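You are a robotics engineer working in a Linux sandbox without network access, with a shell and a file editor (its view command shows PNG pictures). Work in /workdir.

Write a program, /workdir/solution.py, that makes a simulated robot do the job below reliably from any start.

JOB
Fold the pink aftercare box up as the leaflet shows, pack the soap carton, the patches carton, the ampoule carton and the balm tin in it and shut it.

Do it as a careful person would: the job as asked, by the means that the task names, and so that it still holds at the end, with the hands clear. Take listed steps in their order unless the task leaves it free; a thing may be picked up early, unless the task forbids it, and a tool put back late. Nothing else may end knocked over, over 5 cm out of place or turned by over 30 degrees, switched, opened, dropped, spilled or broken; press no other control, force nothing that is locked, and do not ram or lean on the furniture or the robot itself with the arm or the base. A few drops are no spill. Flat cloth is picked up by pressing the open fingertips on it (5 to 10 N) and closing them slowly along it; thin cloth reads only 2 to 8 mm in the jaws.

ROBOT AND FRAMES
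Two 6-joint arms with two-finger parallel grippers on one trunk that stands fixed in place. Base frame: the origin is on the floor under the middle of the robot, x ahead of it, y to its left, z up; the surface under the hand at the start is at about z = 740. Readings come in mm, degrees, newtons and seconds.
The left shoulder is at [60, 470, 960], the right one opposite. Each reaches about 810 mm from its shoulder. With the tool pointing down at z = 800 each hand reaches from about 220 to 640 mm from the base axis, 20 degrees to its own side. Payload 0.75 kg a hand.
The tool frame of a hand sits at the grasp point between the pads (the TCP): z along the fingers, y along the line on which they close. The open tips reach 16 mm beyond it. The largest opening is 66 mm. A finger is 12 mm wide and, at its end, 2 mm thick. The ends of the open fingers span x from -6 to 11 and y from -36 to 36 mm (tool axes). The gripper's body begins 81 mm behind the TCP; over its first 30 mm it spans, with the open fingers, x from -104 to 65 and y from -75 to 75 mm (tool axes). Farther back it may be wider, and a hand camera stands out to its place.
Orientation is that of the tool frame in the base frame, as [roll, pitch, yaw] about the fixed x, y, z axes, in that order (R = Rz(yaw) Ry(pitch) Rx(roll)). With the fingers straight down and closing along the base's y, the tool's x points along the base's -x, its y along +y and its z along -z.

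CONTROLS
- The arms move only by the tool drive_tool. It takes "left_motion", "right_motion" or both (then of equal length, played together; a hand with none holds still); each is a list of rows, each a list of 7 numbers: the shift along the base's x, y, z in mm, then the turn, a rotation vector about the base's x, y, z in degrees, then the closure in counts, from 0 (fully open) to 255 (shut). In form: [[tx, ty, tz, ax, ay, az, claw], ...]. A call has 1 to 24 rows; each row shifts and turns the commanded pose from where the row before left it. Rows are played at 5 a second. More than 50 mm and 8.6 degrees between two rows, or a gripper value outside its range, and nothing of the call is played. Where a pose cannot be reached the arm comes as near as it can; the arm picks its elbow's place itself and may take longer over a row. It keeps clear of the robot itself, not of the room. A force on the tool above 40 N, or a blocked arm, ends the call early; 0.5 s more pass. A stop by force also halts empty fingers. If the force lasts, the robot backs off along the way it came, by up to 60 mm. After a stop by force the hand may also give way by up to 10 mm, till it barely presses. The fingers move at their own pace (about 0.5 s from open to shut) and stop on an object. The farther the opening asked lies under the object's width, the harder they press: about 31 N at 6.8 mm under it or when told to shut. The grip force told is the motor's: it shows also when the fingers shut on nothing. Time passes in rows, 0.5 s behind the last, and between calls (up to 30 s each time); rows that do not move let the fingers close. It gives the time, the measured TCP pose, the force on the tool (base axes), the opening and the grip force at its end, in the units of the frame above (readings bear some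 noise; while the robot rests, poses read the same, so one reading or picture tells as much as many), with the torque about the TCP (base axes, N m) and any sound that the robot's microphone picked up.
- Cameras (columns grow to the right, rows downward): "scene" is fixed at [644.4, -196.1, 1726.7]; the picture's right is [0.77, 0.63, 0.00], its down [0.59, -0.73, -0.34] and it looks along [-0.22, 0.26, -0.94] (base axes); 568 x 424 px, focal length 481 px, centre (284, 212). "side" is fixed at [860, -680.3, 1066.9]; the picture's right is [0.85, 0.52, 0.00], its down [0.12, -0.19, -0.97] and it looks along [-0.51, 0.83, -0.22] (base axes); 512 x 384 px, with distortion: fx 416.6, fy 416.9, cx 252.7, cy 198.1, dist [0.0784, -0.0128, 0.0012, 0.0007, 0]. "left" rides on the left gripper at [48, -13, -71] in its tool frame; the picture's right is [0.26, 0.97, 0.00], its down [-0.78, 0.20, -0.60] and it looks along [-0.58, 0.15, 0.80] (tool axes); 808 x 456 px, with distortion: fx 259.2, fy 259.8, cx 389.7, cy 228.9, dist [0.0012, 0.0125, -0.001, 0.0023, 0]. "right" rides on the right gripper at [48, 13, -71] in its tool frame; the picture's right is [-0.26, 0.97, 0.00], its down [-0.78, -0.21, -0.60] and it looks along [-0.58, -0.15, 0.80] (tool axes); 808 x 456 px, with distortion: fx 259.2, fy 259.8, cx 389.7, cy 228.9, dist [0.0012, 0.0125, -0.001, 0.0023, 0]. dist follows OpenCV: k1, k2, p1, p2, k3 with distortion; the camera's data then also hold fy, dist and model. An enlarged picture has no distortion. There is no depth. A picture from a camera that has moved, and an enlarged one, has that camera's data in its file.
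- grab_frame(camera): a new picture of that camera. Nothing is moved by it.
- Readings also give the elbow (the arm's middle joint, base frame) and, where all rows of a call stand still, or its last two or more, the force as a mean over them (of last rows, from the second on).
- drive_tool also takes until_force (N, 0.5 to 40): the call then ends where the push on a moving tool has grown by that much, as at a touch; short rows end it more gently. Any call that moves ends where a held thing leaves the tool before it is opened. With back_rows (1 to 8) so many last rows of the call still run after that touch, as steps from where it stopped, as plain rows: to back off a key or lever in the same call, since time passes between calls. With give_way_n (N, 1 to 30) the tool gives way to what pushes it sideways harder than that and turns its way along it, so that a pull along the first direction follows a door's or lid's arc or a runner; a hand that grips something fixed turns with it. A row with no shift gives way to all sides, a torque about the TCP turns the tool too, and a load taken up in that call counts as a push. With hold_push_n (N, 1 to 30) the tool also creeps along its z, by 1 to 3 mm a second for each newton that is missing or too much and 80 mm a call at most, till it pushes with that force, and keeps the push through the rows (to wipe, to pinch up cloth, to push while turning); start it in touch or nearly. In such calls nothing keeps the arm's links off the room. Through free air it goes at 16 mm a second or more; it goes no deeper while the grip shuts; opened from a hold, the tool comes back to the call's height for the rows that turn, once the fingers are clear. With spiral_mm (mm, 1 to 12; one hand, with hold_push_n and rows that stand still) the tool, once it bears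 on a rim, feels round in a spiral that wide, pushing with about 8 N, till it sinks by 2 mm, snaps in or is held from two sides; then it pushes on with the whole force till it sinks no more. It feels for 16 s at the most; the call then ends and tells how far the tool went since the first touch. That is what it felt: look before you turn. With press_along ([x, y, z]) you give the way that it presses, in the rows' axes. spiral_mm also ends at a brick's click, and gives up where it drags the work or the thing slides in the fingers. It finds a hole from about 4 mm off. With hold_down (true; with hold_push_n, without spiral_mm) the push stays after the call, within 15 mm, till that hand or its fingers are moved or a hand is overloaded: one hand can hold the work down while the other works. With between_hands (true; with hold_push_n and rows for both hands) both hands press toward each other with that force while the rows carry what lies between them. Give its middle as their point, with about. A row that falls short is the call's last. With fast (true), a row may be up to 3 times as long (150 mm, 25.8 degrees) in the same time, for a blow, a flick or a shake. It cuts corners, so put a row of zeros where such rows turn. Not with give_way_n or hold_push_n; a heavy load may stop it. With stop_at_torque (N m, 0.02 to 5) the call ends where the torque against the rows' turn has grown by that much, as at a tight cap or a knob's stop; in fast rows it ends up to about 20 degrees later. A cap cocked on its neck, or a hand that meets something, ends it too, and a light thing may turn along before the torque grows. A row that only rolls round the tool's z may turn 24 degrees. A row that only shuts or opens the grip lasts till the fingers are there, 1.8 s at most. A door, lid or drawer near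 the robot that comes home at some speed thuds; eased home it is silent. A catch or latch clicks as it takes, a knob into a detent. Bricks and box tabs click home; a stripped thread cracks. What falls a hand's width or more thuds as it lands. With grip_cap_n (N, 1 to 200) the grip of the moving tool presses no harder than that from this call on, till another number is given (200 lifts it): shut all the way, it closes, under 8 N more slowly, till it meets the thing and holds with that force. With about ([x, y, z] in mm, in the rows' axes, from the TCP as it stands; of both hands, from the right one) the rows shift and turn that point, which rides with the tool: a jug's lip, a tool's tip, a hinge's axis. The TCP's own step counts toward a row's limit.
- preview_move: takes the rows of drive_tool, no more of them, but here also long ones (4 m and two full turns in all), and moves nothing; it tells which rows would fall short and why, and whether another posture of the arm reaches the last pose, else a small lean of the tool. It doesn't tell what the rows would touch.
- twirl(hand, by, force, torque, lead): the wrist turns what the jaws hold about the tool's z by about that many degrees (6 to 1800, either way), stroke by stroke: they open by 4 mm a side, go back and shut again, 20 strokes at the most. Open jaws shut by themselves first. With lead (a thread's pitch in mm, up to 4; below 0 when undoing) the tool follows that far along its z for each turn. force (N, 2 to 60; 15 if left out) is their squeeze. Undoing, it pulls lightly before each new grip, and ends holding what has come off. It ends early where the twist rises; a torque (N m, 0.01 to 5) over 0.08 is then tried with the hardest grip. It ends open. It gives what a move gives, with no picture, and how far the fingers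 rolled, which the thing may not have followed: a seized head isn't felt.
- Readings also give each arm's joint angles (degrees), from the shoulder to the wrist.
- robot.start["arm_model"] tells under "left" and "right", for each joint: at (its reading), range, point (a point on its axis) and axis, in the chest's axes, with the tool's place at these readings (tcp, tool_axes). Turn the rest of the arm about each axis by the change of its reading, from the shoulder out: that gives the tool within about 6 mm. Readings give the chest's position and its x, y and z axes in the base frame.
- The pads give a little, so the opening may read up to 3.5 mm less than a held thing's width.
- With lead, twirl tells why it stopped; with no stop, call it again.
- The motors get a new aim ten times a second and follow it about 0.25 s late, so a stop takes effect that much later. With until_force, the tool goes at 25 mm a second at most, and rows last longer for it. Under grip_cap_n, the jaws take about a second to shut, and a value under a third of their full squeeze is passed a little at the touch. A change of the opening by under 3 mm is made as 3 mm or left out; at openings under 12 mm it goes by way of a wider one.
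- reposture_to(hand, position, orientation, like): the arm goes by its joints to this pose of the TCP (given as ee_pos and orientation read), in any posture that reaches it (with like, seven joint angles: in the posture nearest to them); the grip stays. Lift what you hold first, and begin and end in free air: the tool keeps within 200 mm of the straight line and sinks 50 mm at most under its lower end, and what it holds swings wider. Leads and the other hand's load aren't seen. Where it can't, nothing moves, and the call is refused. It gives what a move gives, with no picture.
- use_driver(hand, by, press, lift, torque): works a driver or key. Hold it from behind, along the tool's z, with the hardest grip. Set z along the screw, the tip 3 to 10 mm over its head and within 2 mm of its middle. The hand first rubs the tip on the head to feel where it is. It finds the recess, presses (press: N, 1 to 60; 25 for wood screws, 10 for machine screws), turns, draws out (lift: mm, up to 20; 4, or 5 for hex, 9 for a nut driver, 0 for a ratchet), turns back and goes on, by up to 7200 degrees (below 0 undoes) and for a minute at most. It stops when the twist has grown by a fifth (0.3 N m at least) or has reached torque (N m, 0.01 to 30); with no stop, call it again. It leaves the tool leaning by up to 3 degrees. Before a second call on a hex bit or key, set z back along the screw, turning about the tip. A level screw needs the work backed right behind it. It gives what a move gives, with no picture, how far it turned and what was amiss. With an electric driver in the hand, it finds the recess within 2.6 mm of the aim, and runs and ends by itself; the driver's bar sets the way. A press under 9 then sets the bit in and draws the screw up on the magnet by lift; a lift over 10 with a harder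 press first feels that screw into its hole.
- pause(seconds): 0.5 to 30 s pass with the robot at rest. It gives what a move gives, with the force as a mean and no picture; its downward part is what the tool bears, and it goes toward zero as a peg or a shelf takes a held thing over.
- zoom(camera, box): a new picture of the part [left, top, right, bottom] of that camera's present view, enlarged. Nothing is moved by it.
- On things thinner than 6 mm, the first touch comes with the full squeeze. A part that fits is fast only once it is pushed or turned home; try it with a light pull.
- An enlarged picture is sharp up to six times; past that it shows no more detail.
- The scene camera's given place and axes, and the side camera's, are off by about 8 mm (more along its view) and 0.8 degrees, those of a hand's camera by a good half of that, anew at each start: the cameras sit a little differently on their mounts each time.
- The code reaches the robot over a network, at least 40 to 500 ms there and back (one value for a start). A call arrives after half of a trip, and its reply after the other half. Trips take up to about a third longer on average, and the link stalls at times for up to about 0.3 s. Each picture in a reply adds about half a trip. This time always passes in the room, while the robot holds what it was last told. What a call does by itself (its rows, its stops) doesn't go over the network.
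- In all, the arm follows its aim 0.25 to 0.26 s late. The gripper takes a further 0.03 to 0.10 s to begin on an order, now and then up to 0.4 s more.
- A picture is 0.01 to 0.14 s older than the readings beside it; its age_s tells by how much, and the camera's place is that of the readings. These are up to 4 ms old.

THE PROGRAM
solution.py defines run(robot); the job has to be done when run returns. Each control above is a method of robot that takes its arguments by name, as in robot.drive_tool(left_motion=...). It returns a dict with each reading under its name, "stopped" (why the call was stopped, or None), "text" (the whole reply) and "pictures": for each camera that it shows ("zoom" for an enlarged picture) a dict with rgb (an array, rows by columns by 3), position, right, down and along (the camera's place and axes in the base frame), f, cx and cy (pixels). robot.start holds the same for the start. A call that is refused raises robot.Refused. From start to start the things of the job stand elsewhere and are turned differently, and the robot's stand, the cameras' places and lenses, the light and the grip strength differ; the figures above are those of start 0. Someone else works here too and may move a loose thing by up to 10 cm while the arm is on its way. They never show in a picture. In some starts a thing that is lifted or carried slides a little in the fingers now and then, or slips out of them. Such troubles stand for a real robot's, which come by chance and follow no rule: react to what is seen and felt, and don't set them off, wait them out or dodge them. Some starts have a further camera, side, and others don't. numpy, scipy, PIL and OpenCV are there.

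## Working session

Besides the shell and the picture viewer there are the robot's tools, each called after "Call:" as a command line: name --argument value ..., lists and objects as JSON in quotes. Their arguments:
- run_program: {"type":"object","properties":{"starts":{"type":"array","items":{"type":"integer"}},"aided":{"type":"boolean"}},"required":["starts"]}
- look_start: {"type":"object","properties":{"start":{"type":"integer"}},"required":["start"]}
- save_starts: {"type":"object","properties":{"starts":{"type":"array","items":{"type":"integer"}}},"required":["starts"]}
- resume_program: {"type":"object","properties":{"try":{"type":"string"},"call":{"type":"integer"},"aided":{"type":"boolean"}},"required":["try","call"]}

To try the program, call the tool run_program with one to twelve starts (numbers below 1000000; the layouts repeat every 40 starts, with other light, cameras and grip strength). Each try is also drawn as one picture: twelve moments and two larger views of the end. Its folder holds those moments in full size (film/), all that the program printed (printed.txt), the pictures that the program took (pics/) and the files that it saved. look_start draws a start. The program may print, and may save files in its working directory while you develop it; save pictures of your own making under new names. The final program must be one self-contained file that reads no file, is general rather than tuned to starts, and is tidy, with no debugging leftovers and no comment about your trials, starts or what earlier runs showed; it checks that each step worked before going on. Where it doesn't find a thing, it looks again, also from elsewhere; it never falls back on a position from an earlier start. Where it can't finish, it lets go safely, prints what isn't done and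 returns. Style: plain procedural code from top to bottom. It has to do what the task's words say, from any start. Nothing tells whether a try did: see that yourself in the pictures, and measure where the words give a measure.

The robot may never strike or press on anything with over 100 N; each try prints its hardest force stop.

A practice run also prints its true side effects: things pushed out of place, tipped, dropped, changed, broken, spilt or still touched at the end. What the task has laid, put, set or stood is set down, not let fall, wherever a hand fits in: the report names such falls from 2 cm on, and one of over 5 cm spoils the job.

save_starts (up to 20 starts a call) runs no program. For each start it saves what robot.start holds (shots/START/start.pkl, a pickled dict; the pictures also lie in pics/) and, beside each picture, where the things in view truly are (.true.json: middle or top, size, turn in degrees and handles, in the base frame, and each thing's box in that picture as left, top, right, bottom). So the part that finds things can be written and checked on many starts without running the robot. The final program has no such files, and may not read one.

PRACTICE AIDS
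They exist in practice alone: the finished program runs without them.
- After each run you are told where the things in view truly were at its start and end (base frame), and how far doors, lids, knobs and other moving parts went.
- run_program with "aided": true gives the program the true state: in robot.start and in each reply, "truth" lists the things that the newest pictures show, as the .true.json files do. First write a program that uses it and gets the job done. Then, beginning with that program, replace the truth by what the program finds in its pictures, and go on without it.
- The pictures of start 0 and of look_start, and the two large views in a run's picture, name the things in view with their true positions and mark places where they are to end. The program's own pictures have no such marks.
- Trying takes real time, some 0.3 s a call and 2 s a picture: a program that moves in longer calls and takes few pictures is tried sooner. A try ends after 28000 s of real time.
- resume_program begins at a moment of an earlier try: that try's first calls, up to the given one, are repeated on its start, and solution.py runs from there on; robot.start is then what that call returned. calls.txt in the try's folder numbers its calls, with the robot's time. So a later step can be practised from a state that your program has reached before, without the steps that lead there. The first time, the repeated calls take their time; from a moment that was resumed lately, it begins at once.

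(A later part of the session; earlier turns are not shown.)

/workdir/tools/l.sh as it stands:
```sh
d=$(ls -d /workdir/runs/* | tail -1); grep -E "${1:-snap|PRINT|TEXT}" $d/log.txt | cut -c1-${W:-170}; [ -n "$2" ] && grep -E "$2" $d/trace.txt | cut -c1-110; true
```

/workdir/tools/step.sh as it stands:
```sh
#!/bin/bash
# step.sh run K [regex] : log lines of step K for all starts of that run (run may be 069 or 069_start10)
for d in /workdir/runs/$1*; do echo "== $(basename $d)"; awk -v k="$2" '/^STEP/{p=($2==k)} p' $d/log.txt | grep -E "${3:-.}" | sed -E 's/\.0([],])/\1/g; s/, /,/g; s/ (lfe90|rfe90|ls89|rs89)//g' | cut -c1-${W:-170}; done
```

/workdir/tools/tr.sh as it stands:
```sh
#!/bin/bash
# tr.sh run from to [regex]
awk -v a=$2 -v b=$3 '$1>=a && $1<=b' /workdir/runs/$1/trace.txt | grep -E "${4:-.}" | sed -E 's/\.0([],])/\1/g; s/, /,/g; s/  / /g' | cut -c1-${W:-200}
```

Call:
resume_program --try "081_start35" --call 147 --aided true

```text
start 35: the program ran to its end; ended at 379 s after 37 calls; force stops 0; side effects: none; picture: runs/088_start35/film.png
truly, at the start (base frame, mm): pink aftercare box middle [353.0, 86.0, 741.0], turned -52.0 degrees; soap carton middle [457.0, -83.0, 758.0], turned -50.0 degrees; pink aftercare box inside top [355.0, 87.0, 743.0], turned -52.0 degrees; patches carton middle [605.0, -88.0, 757.0], turned -50.0 degrees; ampoule carton middle [541.0, -12.0, 757.0], turned -50.0 degrees; balm tin middle [521.0, -159.0, 757.0], turned -50.0 degrees; pink aftercare box right front ear middle [350.0, -60.0, 741.0], turned to -0.0 degrees (shut 90.0, open 0.0); aftercare board middle [531.0, -86.0, 744.0], turned -50.0 degrees; pink aftercare box right side middle [423.0, -2.0, 741.0], turned to -0.0 degrees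 (shut 90.0, open 0.0); pink aftercare box front wall middle [281.0, 28.0, 741.0], turned to -0.0 degrees (shut 90.0, open 0.0); pink aftercare box left side middle [284.0, 174.0, 741.0], turned to -0.0 degrees (shut 90.0, open 0.0); pink aftercare box back wall middle [426.0, 143.0, 741.0], turned to -0.0 degrees (shut 90.0, open 0.0); pink aftercare box wall top middle [258.0, 11.0, 741.0], turned to -0.0 degrees (shut 90.0, open 0.0); pink aftercare box left front ear middle [211.0, 116.0, 741.0], turned to -0.0 degrees (shut 90.0, open 0.0); pink aftercare box left back ear middle [356.0, 230.0, 741.0], turned to 0.0 degrees (shut 90.0, open 0.0); pink aftercare box inner wall middle [236.0, -7.0, 741.0], turned to -0.0 degrees (shut 90.0, open 0.0)
truly, at the end (base frame, mm): pink aftercare box middle [373.0, 169.0, 742.0], turned -32.0 degrees; soap carton middle [457.0, -83.0, 758.0], turned -50.0 degrees; pink aftercare box inside top [374.0, 171.0, 743.0], turned -32.0 degrees; patches carton middle [605.0, -88.0, 757.0], turned -50.0 degrees; ampoule carton middle [541.0, -12.0, 757.0], turned -50.0 degrees; balm tin middle [521.0, -159.0, 757.0], turned -50.0 degrees; pink aftercare box right lid wing middle [554.0, 271.0, 744.0], turned to 8.0 degrees (shut 90.0, open 0.0); pink aftercare box lid middle [467.0, 322.0, 741.0], turned to 0.0 degrees (shut 90.0, open 0.0); pink aftercare box right back ear middle [516.0, 189.0, 746.0], turned to 1.2 degrees (shut 90.0, open 0.0); pink aftercare box back wall middle [421.0, 248.0, 742.0], turned to 0.0 degrees (shut 90.0, open 0.0); pink aftercare box lid flap middle [510.0, 392.0, 742.0], turned to 0.1 degrees (shut 90.0, open 0.0); pink aftercare box left back ear middle [344.0, 295.0, 767.0], turned to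 0.1 degrees (shut 90.0, open 0.0); pink aftercare box left lid wing middle [382.0, 377.0, 742.0], turned to 0.1 degrees (shut 90.0, open 0.0); pink aftercare box right side middle [468.0, 110.0, 745.0], turned to 8.1 degrees (shut 90.0, open 0.0); pink aftercare box left side middle [296.0, 217.0, 767.0], turned to 81.7 degrees (shut 90.0, open 0.0); box leaflet middle [710.0, 481.0, 873.0], turned -42.0 degrees
truly, parts that move: pink aftercare box right front ear turns from 90 (shut) to 0 (open) degrees: -0 at the start, -0 to -0 on the way, -0 at the end; pink aftercare box right side turns from 90 (shut) to 0 (open) degrees: -0 at the start, -0 to 8.1 on the way, 8.1 at the end; pink aftercare box front wall turns from 90 (shut) to 0 (open) degrees: -0 at the start, -0.2 to -0 on the way, -0.2 at the end; pink aftercare box left side turns from 90 (shut) to 0 (open) degrees: -0 at the start, -0 to 82 on the way, 81.7 at the end; pink aftercare box back wall turns from 90 (shut) to 0 (open) degrees: -0 at the start, -0 to 0.2 on the way, 0 at the end; pink aftercare box wall top turns from 90 (shut) to 0 (open) degrees: -0 at the start, -0 to 0.2 on the way, 0.2 at the end; pink aftercare box left front ear turns from 90 (shut) to 0 (open) degrees: -0 at the start, -0 to 0.1 on the way, 0.1 at the end; pink aftercare box left back ear turns from 90 (shut) to 0 (open) degrees: 0 at the start, 0 to 0.1 on the way, 0.1 at the end
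Could not test: the left hand cannot reach a pose
```

```bash
cd /workdir && tools/l.sh "snap|PRINT|TEXT|look" "catch2"
```

```text
 look 137 begin l   109/1.00/2.4 [365,168,-32] err [-0,-5,0] nudge 0.0 rs=-0(0) rfe=-0(0) rbe=0(0)
  snap 143 {'right side': 8.1, 'left side': 81.8} [368.0, 170.0, 742.0] inner [84.2,3.3,3.7] outer [84.2,3.3,3.7]
  snap 145 {'right side': 8.1, 'left side': 81.8} [368.0, 170.0, 742.0] inner [84.3,3.1,3.6] outer [84.3,3.1,3.6]
 look 151 test l   108/1.00/2.4 [369,166,-32] err [-1,-5,0] nudge 0.1 rs=8(8) rfe=-0(-0) rbe=1(1)
 look 154 test l   236/0.98/0.4 [373,165,-32] err [3,-6,-0] nudge 0.1 rw=0(0)
  snap 160 {'right side': 8.1, 'left side': 81.7} [373.0, 169.0, 742.0] inner [83.2,191,3.8] outer [83.2,191,3.8]
  snap 162 {'right side': 8.1, 'left side': 81.7} [373.0, 169.0, 742.0] inner [83.2,191,3.9] outer [83.2,191,3.9]
PRINT 163 Could not test: the left hand cannot reach a pose
  TEXT 164 ["left hand out of reach, approached as far as the arm can: row 1 (row 1: the arm can't take that pose from this posture; short by 3"]
141 catch2  l [109.3,0.5,0.8] off [-1.9,0.4,-0.2] F [-2,1,22] w 64.3/64 g 0.1
142 catch2  l [84.2,3.3,3.7] off [-12,3.3,-17.3] F [1,-1,4] w 0.0/52 g 6.8
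144 catch2  l [84.3,3.1,3.6] off [-11.9,3.1,-17.4] F [2,1,3] w 0.0/52 g 7.4 r [202.9,-403.3,244.8] off [-0.1,-
146 catch2  l [98.3,1.2,29.3] off [-0.1,1.1,0.6] F [-1,1,-4] w 0.0/57 g 6.9
158 catch2  l [103.3,192.3,1.1] off [-0.7,-1.6,-0.1] F [7,2,20] w 54.4/54 g 0.0
159 catch2  l [83.2,191,3.8] off [-5.4,-2.6,-11.8] F [-2,-0,8] w 0.0/42 g 0.1
161 catch2  l [83.2,191,3.9] off [-5.5,-2.5,-11.7] F [-1,0,9] w 0.0/42 g 0.0 r [195.3,-405.2,244.8] off [-0.1,
163 catch2  l [93.7,193,23.9] off [2.7,-0.7,1] F [0,-1,-2] w 1.0/47 g 0.1
```

```bash
cd /workdir; for s in 36 39; do tools/step.sh 081_start$s 5 "fold_front|PRINT|lift_front" | sed -E 's/ls=.*fw=/fw=/' | cut -c1-130; done; grep -h -B1 "roll_front [0-9]" runs/081_start{33,34,35,38,42,43}/log.txt | grep -oE "fw=.*"; grep -h "roll_front" runs/081*/trace.txt | grep "/52" | cut -c1-90
```

```text
== 081_start36
 look 546 fold_front r  direct 126/0.95/1.2 [366,98,-31] err [3,-1,0] nudge 0.1 fw=-5(nan) wt=49(nan) iw=10(53)
   ~ lift_front 552 bw2 iw53 rfe78 fw53 ls77 rs77 lfe78 [364,99,-31,2]
 look 556 fold_front r  direct 120/0.95/1.3 [367,99,-31] err [3,0,0] nudge 0.0 fw=27(nan) wt=8(1) iw=45(53)
PRINT 560 Could not roll the front wall in: the far finger has caught on the edge of the inner wall
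 look 592 fold_front r  direct 109/0.81/1.2 [370,105,-29] err [3,1,-0] nudge 0.1 fw=41(nan) wt=6(0) iw=42(53)
 look 630 fold_front r   103/0.97/1.7 [368,99,-31] err [5,-0,0] nudge 0.1 fw=90(90) wt=84(84) iw=96(95)
== 081_start39
 look 411 fold_front r  direct 145/0.97/1.1 [378,106,-30] err [-2,5,1] nudge 0.3 fw=-1(nan) wt=1(nan) iw=56(53)
   ~ lift_front 417 iw53 bw3 rfe77 fw50 ls74 rs77 lfe76 [381,101,-31,3]
 look 421 fold_front r   97/0.82/1.5 [377,98,-29] err [-4,-3,2] nudge 0.1 fw=5(nan) wt=24(1) iw=65(53)
 look 431 fold_front r   139/0.97/1.2 [380,106,-30] err [-2,5,1] nudge 0.2 fw=25(nan) wt=7(1) iw=46(53)
PRINT 435 Could not roll the front wall in: the far finger has caught on the edge of the inner wall
 look 467 fold_front r  direct 125/0.97/1.3 [377,107,-30] err [-2,7,0] nudge 0.2 fw=39(nan) wt=5(1) iw=42(52)
 look 540 fold_front r   109/0.98/1.8 [372,102,-31] err [-1,4,1] nudge 0.1 fw=90(89) wt=84(89) iw=96(90)
fw=21(nan) wt=49(1) iw=11(53)
fw=23(nan) wt=48(1) iw=9(51)
fw=28(nan) wt=-0(1) iw=54(52)
fw=25(nan) wt=9(1) iw=46(53)
fw=23(nan) wt=11(1) iw=48(53)
fw=30(nan) wt=8(1) iw=46(54)
409 roll_front  r [32.2,-58.2,70] off [-0.7,-0.1,2.2] F [0,1,2] w 52.0/52 g 0.3
337 roll_front  r [32,-58.4,69.6] off [-0.9,-0.1,2] F [0,-1,2] w 52.5/52 g 0.4
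513 roll_front  r [33.1,-58.7,69.1] off [0.2,-0.4,1.4] F [1,-1,3] w 51.7/52 g 1.0
560 roll_front  r [38.7,-58.4,67.8] off [5.6,-0.3,0.1] F [1,-5,4] w 62.5/52 g 10.7
596 roll_front  r [32.3,-57.5,69.2] off [-0.7,0.7,1.4] F [0,-1,3] w 52.2/52 g 0.3
468 roll_front  r [32.4,-56.9,69.3] off [-0.5,1.3,1.6] F [1,-1,2] w 52.2/52 g 0.6
542 roll_front  r [31.5,-57.4,67.5] off [-1.5,0.8,-0.3] F [-1,-3,2] w 52.2/52 g 0.8
615 roll_front  r [31.1,-57.3,68.3] off [-1.8,1,0.5] F [0,-1,2] w 54.4/52 g 0.2
362 roll_front  r [34.1,-57.7,68.5] off [1,0.4,0.8] F [-0,-1,1] w 52.1/52 g 0.6
435 roll_front  r [36.6,-59.9,64.7] off [3.6,-1.7,-2.9] F [2,-4,2] w 65.0/52 g 9.5
471 roll_front  r [34.1,-58.3,69.1] off [1.1,-0.2,1.3] F [1,-1,2] w 52.5/52 g 0.4
379 roll_front  r [32.2,-57.3,71.2] off [-0.8,0.8,3.5] F [0,1,3] w 51.8/52 g 0.3
439 roll_front  r [32.6,-56.6,71.9] off [-0.5,1.5,4.1] F [0,1,2] w 51.8/52 g 0.2
500 roll_front  r [31.7,-58.4,72.3] off [-1.3,-0.3,4.5] F [1,0,3] w 52.6/52 g 0.2
412 roll_front  r [32.7,-59.8,67.9] off [-0.3,-1.6,0.2] F [0,0,3] w 52.2/52 g 0.2
366 roll_front  r [32.3,-56.4,69] off [-0.7,1.8,1.4] F [-1,-1,2] w 52.5/52 g 0.3
```

```bash
cd /workdir && for s in 39 43; do tools/step.sh 081_start$s 15 | cut -c1-140; done; grep -h "swing_lid_over" runs/081*/trace.txt | grep "/55" | cut -c1-90
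```

```text
== 081_start39
STEP 15 shut the lid call 926 t 1839
 look 931 hold_front r   93/0.99/1.4 [316,22,-47] err [-2,5,0] nudge 0.1 
 look 942 shut_lid r   255/0.88/0.6 [345,54,-42] err [-1,4,1] nudge 0.2 fl=65(53)
 look 946 shut_lid l   189/0.98/0.8 [345,53,-42] err [-1,3,1] nudge 0.3 bw=40(38) lid=-3(-0) fl=56(53)
   swing_lid_over 954 ->  
PRINT 971 Could not shut the lid: the right hand meets resistance
 look 980 find_box l   201/0.93/1.0 [318,29,-43] err [-8,2,0] nudge 0.5 bw=48(49) lid=34(33) fl=77(81)
 look 986 hold_front r   84/1.00/1.5 [325,32,-43] err [-1,5,0] nudge 0.1 
 look 997 shut_lid r   240/0.89/0.6 [344,55,-42] err [-1,6,1] nudge 0.4 fl=80(81)
 look 1001 shut_lid l   128/0.98/1.6 [344,53,-42] err [-1,4,1] nudge 0.4 bw=50(48) lid=31(33) fl=79(81)
   swing_lid_over 1008 ->  
   ~ tuck_flap 1019 wt82 iw97 fl87 fw90 bw90 lid93 lbe90 rbe90 [344,48,-43,0]
   tuck_flap 1021 ->  
 look 1025 shut_lid l   87/0.96/2.3 [340,49,-43] err [-4,1,-0] nudge 0.1 bw=83(88) lid=96(93) fl=85(87)
 look 1029 settle_front r   156/0.97/0.7 [342,54,-43] err [-2,6,0] nudge 0.6 
   land_on_ridge 1034 right -62 -> -59.2 
   ~ settle_front 1037 wt89 fl89 iw90 fw89 lid91 rw90 lw88 rs90 [344,48,-43,0]
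 look 1042 shut_lid l   89/0.96/2.3 [342,52,-43] err [-3,2,-0] nudge 0.1 bw=83(87) lid=94(90) fl=85(90)
END call 1043 t 2058
   ~ end 1044 lbe89 lw88 ls90 bw87 lid90 rbe89 wt89 fl90 [345,50,-43,0]
== 081_start43
STEP 15 shut the lid call 796 t 1575
 look 801 hold_front r   85/0.98/1.4 [316,26,-46] err [-1,0,-0] nudge 0.2 
 look 812 shut_lid r   239/0.89/0.7 [343,54,-42] err [-2,-1,-1] nudge 0.1 fl=66(55)
 look 816 shut_lid l   193/0.95/0.9 [345,57,-42] err [0,2,-1] nudge 0.7 bw=38(38) lid=-1(-0) fl=57(55)
PRINT 824 Could not shut the lid: the lid meets resistance
 look 834 find_box l   240/0.97/0.8 [350,58,-40] err [7,7,2] nudge 0.6 bw=48(49) lid=28(29) fl=56(56)
 look 839 shut_lid r   237/0.89/0.6 [341,51,-42] err [-2,0,-0] nudge 0.2 fl=59(56)
 look 843 shut_lid l   226/0.95/0.9 [343,53,-42] err [0,2,0] nudge 0.7 bw=49(49) lid=29(29) fl=56(56)
   swing_lid_over 850 ->  
   ~ tuck_flap 860 wt83 bw88 iw96 fl84 lid95 fw90 rbe90 lbe90 [333,43,-42,0]
   tuck_flap 862 ->  
 look 866 shut_lid l   94/1.00/2.3 [348,53,-41] err [13,8,1] nudge 0.1 bw=83(88) lid=96(95) fl=85(nan)
 look 870 settle_front r   151/0.98/0.6 [333,47,-43] err [-2,2,-1] nudge 0.4 
   land_on_ridge 873 right -62 -> -61 
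   ~ settle_front 876 wt95 iw86 fw90 fl83 lid95 lw89 rw89 ls90 [335,45,-42,0]
 look 881 shut_lid l   97/1.00/2.4 [348,53,-41] err [13,8,1] nudge 0.1 wt=85(95) bw=85(88) lid=95(95) fl=85(nan)
END call 882 t 1746
   ~ end 883 lbe90 lw89 ls90 bw88 lid95 rbe90 wt95 fl83 [335,45,-42,0]
890 swing_lid_over  l [-0.7,54.9,57.5] off [-0.8,3.7,-2.8] F [6,4,-4] w 54.8/55 g 0.1
752 swing_lid_over  l [-2.2,56.3,59.9] off [-2.2,5,-0.3] F [8,5,-2] w 55.1/55 g 0.2
961 swing_lid_over  l [-0.2,55.5,59.4] off [-0.3,4.2,-0.8] F [8,5,-4] w 55.4/55 g 0.0
1051 swing_lid_over  l [-3.2,56.8,61.1] off [-3.2,5.6,0.8] F [7,5,-4] w 55.1/55 g 0.0
871 swing_lid_over  l [-0.2,52.3,58.3] off [-0.2,1,-2] F [9,4,-2] w 54.5/55 g 0.1
954 swing_lid_over  l [-2.6,57.8,56.7] off [-2.7,6.6,-3.6] F [6,4,-3] w 54.6/55 g 0.0
1008 swing_lid_over  l [-4.3,49.8,58] off [-4.2,-1.4,-2.3] F [6,2,-3] w 54.9/55 g 0.1
864 swing_lid_over  l [5.9,98.6,63.2] off [4.5,47.5,3.3] F [7,15,1] w 54.1/55 g 0.1
902 swing_lid_over  l [7.3,98.1,65.4] off [6,47,5.4] F [6,17,4] w 53.7/55 g 0.1
940 swing_lid_over  l [6.1,98.3,65.4] off [4.8,47.2,5.4] F [4,16,3] w 54.0/55 g 0.1
824 swing_lid_over  l [0.1,61.7,55.2] off [-0.1,10.4,-5] F [9,8,-4] w 55.8/55 g 2.2
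850 swing_lid_over  l [0.9,61,56.8] off [0.7,9.7,-3.4] F [9,6,-3] w 54.9/55 g 0.4
```

```bash
cd /workdir && W=175 tools/tr.sh 081_start39 950 973 | cut -c1-175 | sed -n '1,14p;21,24p'; W=175 tools/tr.sh 081_start43 847 859;  W=175 tools/tr.sh 081_start35 958 970
```

```text
950 swing_lid_over r [1.6,-75.4,33.3] off [1.7,-2.3,-0.7] F [1,-6,2] w 23.7/24 g 0.0
951 swing_lid_over l [-2.7,215.9,39.3] off [-2.6,1.1,0.4] F [11,5,-3] w 46.0/46 g 0.0
952 swing_lid_over l [-3.2,70.3,62] off [-3.3,15.3,6] F [1,5,4] w 65.5/66 g 0.0
953 swing_lid_over l [-3.3,60.5,54.9] off [-3.3,5.5,-1.3] F [-1,4,6] w 65.8/66 g 0.2
954 swing_lid_over l [-2.6,57.8,56.7] off [-2.7,6.6,-3.6] F [6,4,-3] w 54.6/55 g 0.0
955 tuck_flap r [1.9,-29.9,157.3] off [1.9,-1.9,10.6] F [1,-6,7] w 44.2/44 g 0.0
956 tuck_flap r [1.7,-13.6,138.1] off [1.7,6.6,29.6] F [3,-17,17] w 43.7/44 g 0.0
957 bear_down r [1.6,-13.7,132.2] off [1.8,8.7,36.3] F [-2,-5,20] w 43.7/44 g 0.0
958 bear_down r [1.6,-23.8,99.3] off [1.6,-0.2,3.6] F [-1,-2,10] w 44.2/44 g 0.1
959 bear_down r [1.4,-24.6,97.8] off [1.3,-1,2.1] F [-0,-3,9] w 44.2/44 g 0.1
960 bear_down r [0.7,-24,92.3] off [0.7,0.9,6.1] F [-2,5,5] w 44.2/44 g 0.2
961 bear_down r [0.7,-23.9,92.3] off [0.7,0.9,6.1] F [-3,6,6] w 44.2/44 g 0.0
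962 bear_down r [0.7,-24.6,91] off [0.7,0.2,4.8] F [-2,4,4] w 44.2/44 g 0.1
963 bear_down r [0.4,-25.5,90] off [0.4,-0.7,3.8] F [-1,1,3] w 44.5/44 g 0.1
970 bear_down r [-0.3,-24.8,93.2] off [-0.3,0,6.9] F [2,-5,4] w 44.2/44 g 0.2
971 bear_down r [-0.3,-24.8,93.2] off [-0.3,0,6.9] F [0,-5,3] w 44.2/44 g 0.0
972 let_go l [-0.5,73.2,60.4] off [-0.5,0.9,0.4] F [7,3,-4] w 54.9/54 g 0.2 r [-0.1,-25.5,94.1] off [0.2,-0.7,1] F [-1,3,-2] w 45.0/44 g 0.1
973 let_go r [1.1,-31.3,148.8] off [1.2,-1,1] F [0,-1,-3] w 64.5/64 g 0.0
847 swing_lid_over r [0,-75.4,30.3] off [0,-2.3,-3.7] F [2,-6,3] w 23.1/24 g 0.1
848 swing_lid_over l [0.1,145.5,103.8] off [0,0.8,-1] F [10,4,-3] w 45.9/46 g 0.0
849 swing_lid_over l [0.1,58.5,54.8] off [0.1,3.5,-1.2] F [1,4,6] w 66.0/66 g 1.0
850 swing_lid_over l [0.9,61,56.8] off [0.7,9.7,-3.4] F [9,6,-3] w 54.9/55 g 0.4
851 tuck_flap r [-0.2,-30.7,145.7] off [-0.2,-2.5,-0.9] F [2,-11,-1] w 44.4/44 g 0.0
852 tuck_flap r [0,-23.7,110.4] off [-0.1,-2.6,2] F [2,-16,6] w 45.9/44 g 4.0
853 bear_down r [1.7,-26.6,94.8] off [1.6,-2.8,-0.9] F [-3,4,5] w 45.9/44 g 4.7
854 bear_down r [1.8,-27.2,89.3] off [1.8,-2.2,3] F [-2,5,3] w 45.9/44 g 4.2
855 bear_down r [1.6,-30.2,76.7] off [1.6,-2.4,-1.5] F [-3,3,2] w 45.9/44 g 4.2
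856 bear_down r [1.2,-32.5,70.6] off [1.1,-2.1,-0.9] F [-2,2,0] w 45.9/44 g 4.5
857 bear_down r [0.9,-34.3,63.8] off [0.9,-1.3,-0.9] F [-1,3,-0] w 45.6/44 g 3.2
858 tuck_flap r [0.8,-52.2,48.3] off [0.8,-3.7,-0.5] F [0,0,14] w 65.1/66 g 0.1
859 tuck_flap l [0.5,49.5,58.8] off [0.5,-1.8,-1.3] F [6,3,-3] w 54.9/55 g 0.9 r [0.7,-52.2,48.3] off [0.7,-3.6,-0.5] F [-0,1,14] w 65.1/66 g 0.1
958 swing_lid_over l [-0.5,214.4,35.1] off [-0.4,-2.1,-0.9] F [10,5,-4] w 46.2/46 g 0.0
959 swing_lid_over l [-1.1,67.9,60.8] off [-1.1,12.8,4.8] F [-0,4,4] w 66.0/66 g 0.1
960 swing_lid_over l [-1.4,59.3,53.6] off [-1.4,4.4,-2.6] F [1,3,4] w 66.0/66 g 0.0
961 swing_lid_over l [-0.2,55.5,59.4] off [-0.3,4.2,-0.8] F [8,5,-4] w 55.4/55 g 0.0
962 tuck_flap r [-0.2,-28.8,146.3] off [-0.2,-0.8,0.2] F [2,-11,-1] w 43.9/44 g 0.2
963 tuck_flap r [-0.1,-18.8,108.1] off [-0.2,2.1,-0.3] F [3,-14,2] w 44.5/44 g 1.3
964 bear_down r [1.2,-18.1,99] off [1.2,5.1,3.3] F [-4,11,1] w 44.5/44 g 1.7
965 bear_down r [1.5,-19.2,93.5] off [1.5,5.4,7.2] F [-1,7,3] w 44.5/44 g 2.7
966 bear_down r [1.4,-23.7,84] off [1.3,1.2,-2.3] F [1,-2,6] w 44.5/44 g 2.2
967 bear_down r [1.4,-27.9,73.3] off [1.4,-0.2,-4.9] F [-3,8,-0] w 44.5/44 g 1.4
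968 bear_down r [1.1,-29.1,70.1] off [1,1.2,-1.4] F [-2,8,-1] w 44.5/44 g 1.5
969 bear_down r [1,-31.2,64.6] off [1,1.8,-0.1] F [-2,6,-2] w 44.5/44 g 1.8
970 tuck_flap r [-0.1,-46,58.5] off [-0,2.2,9.6] F [1,-2,19] w 64.9/66 g 0.1
```

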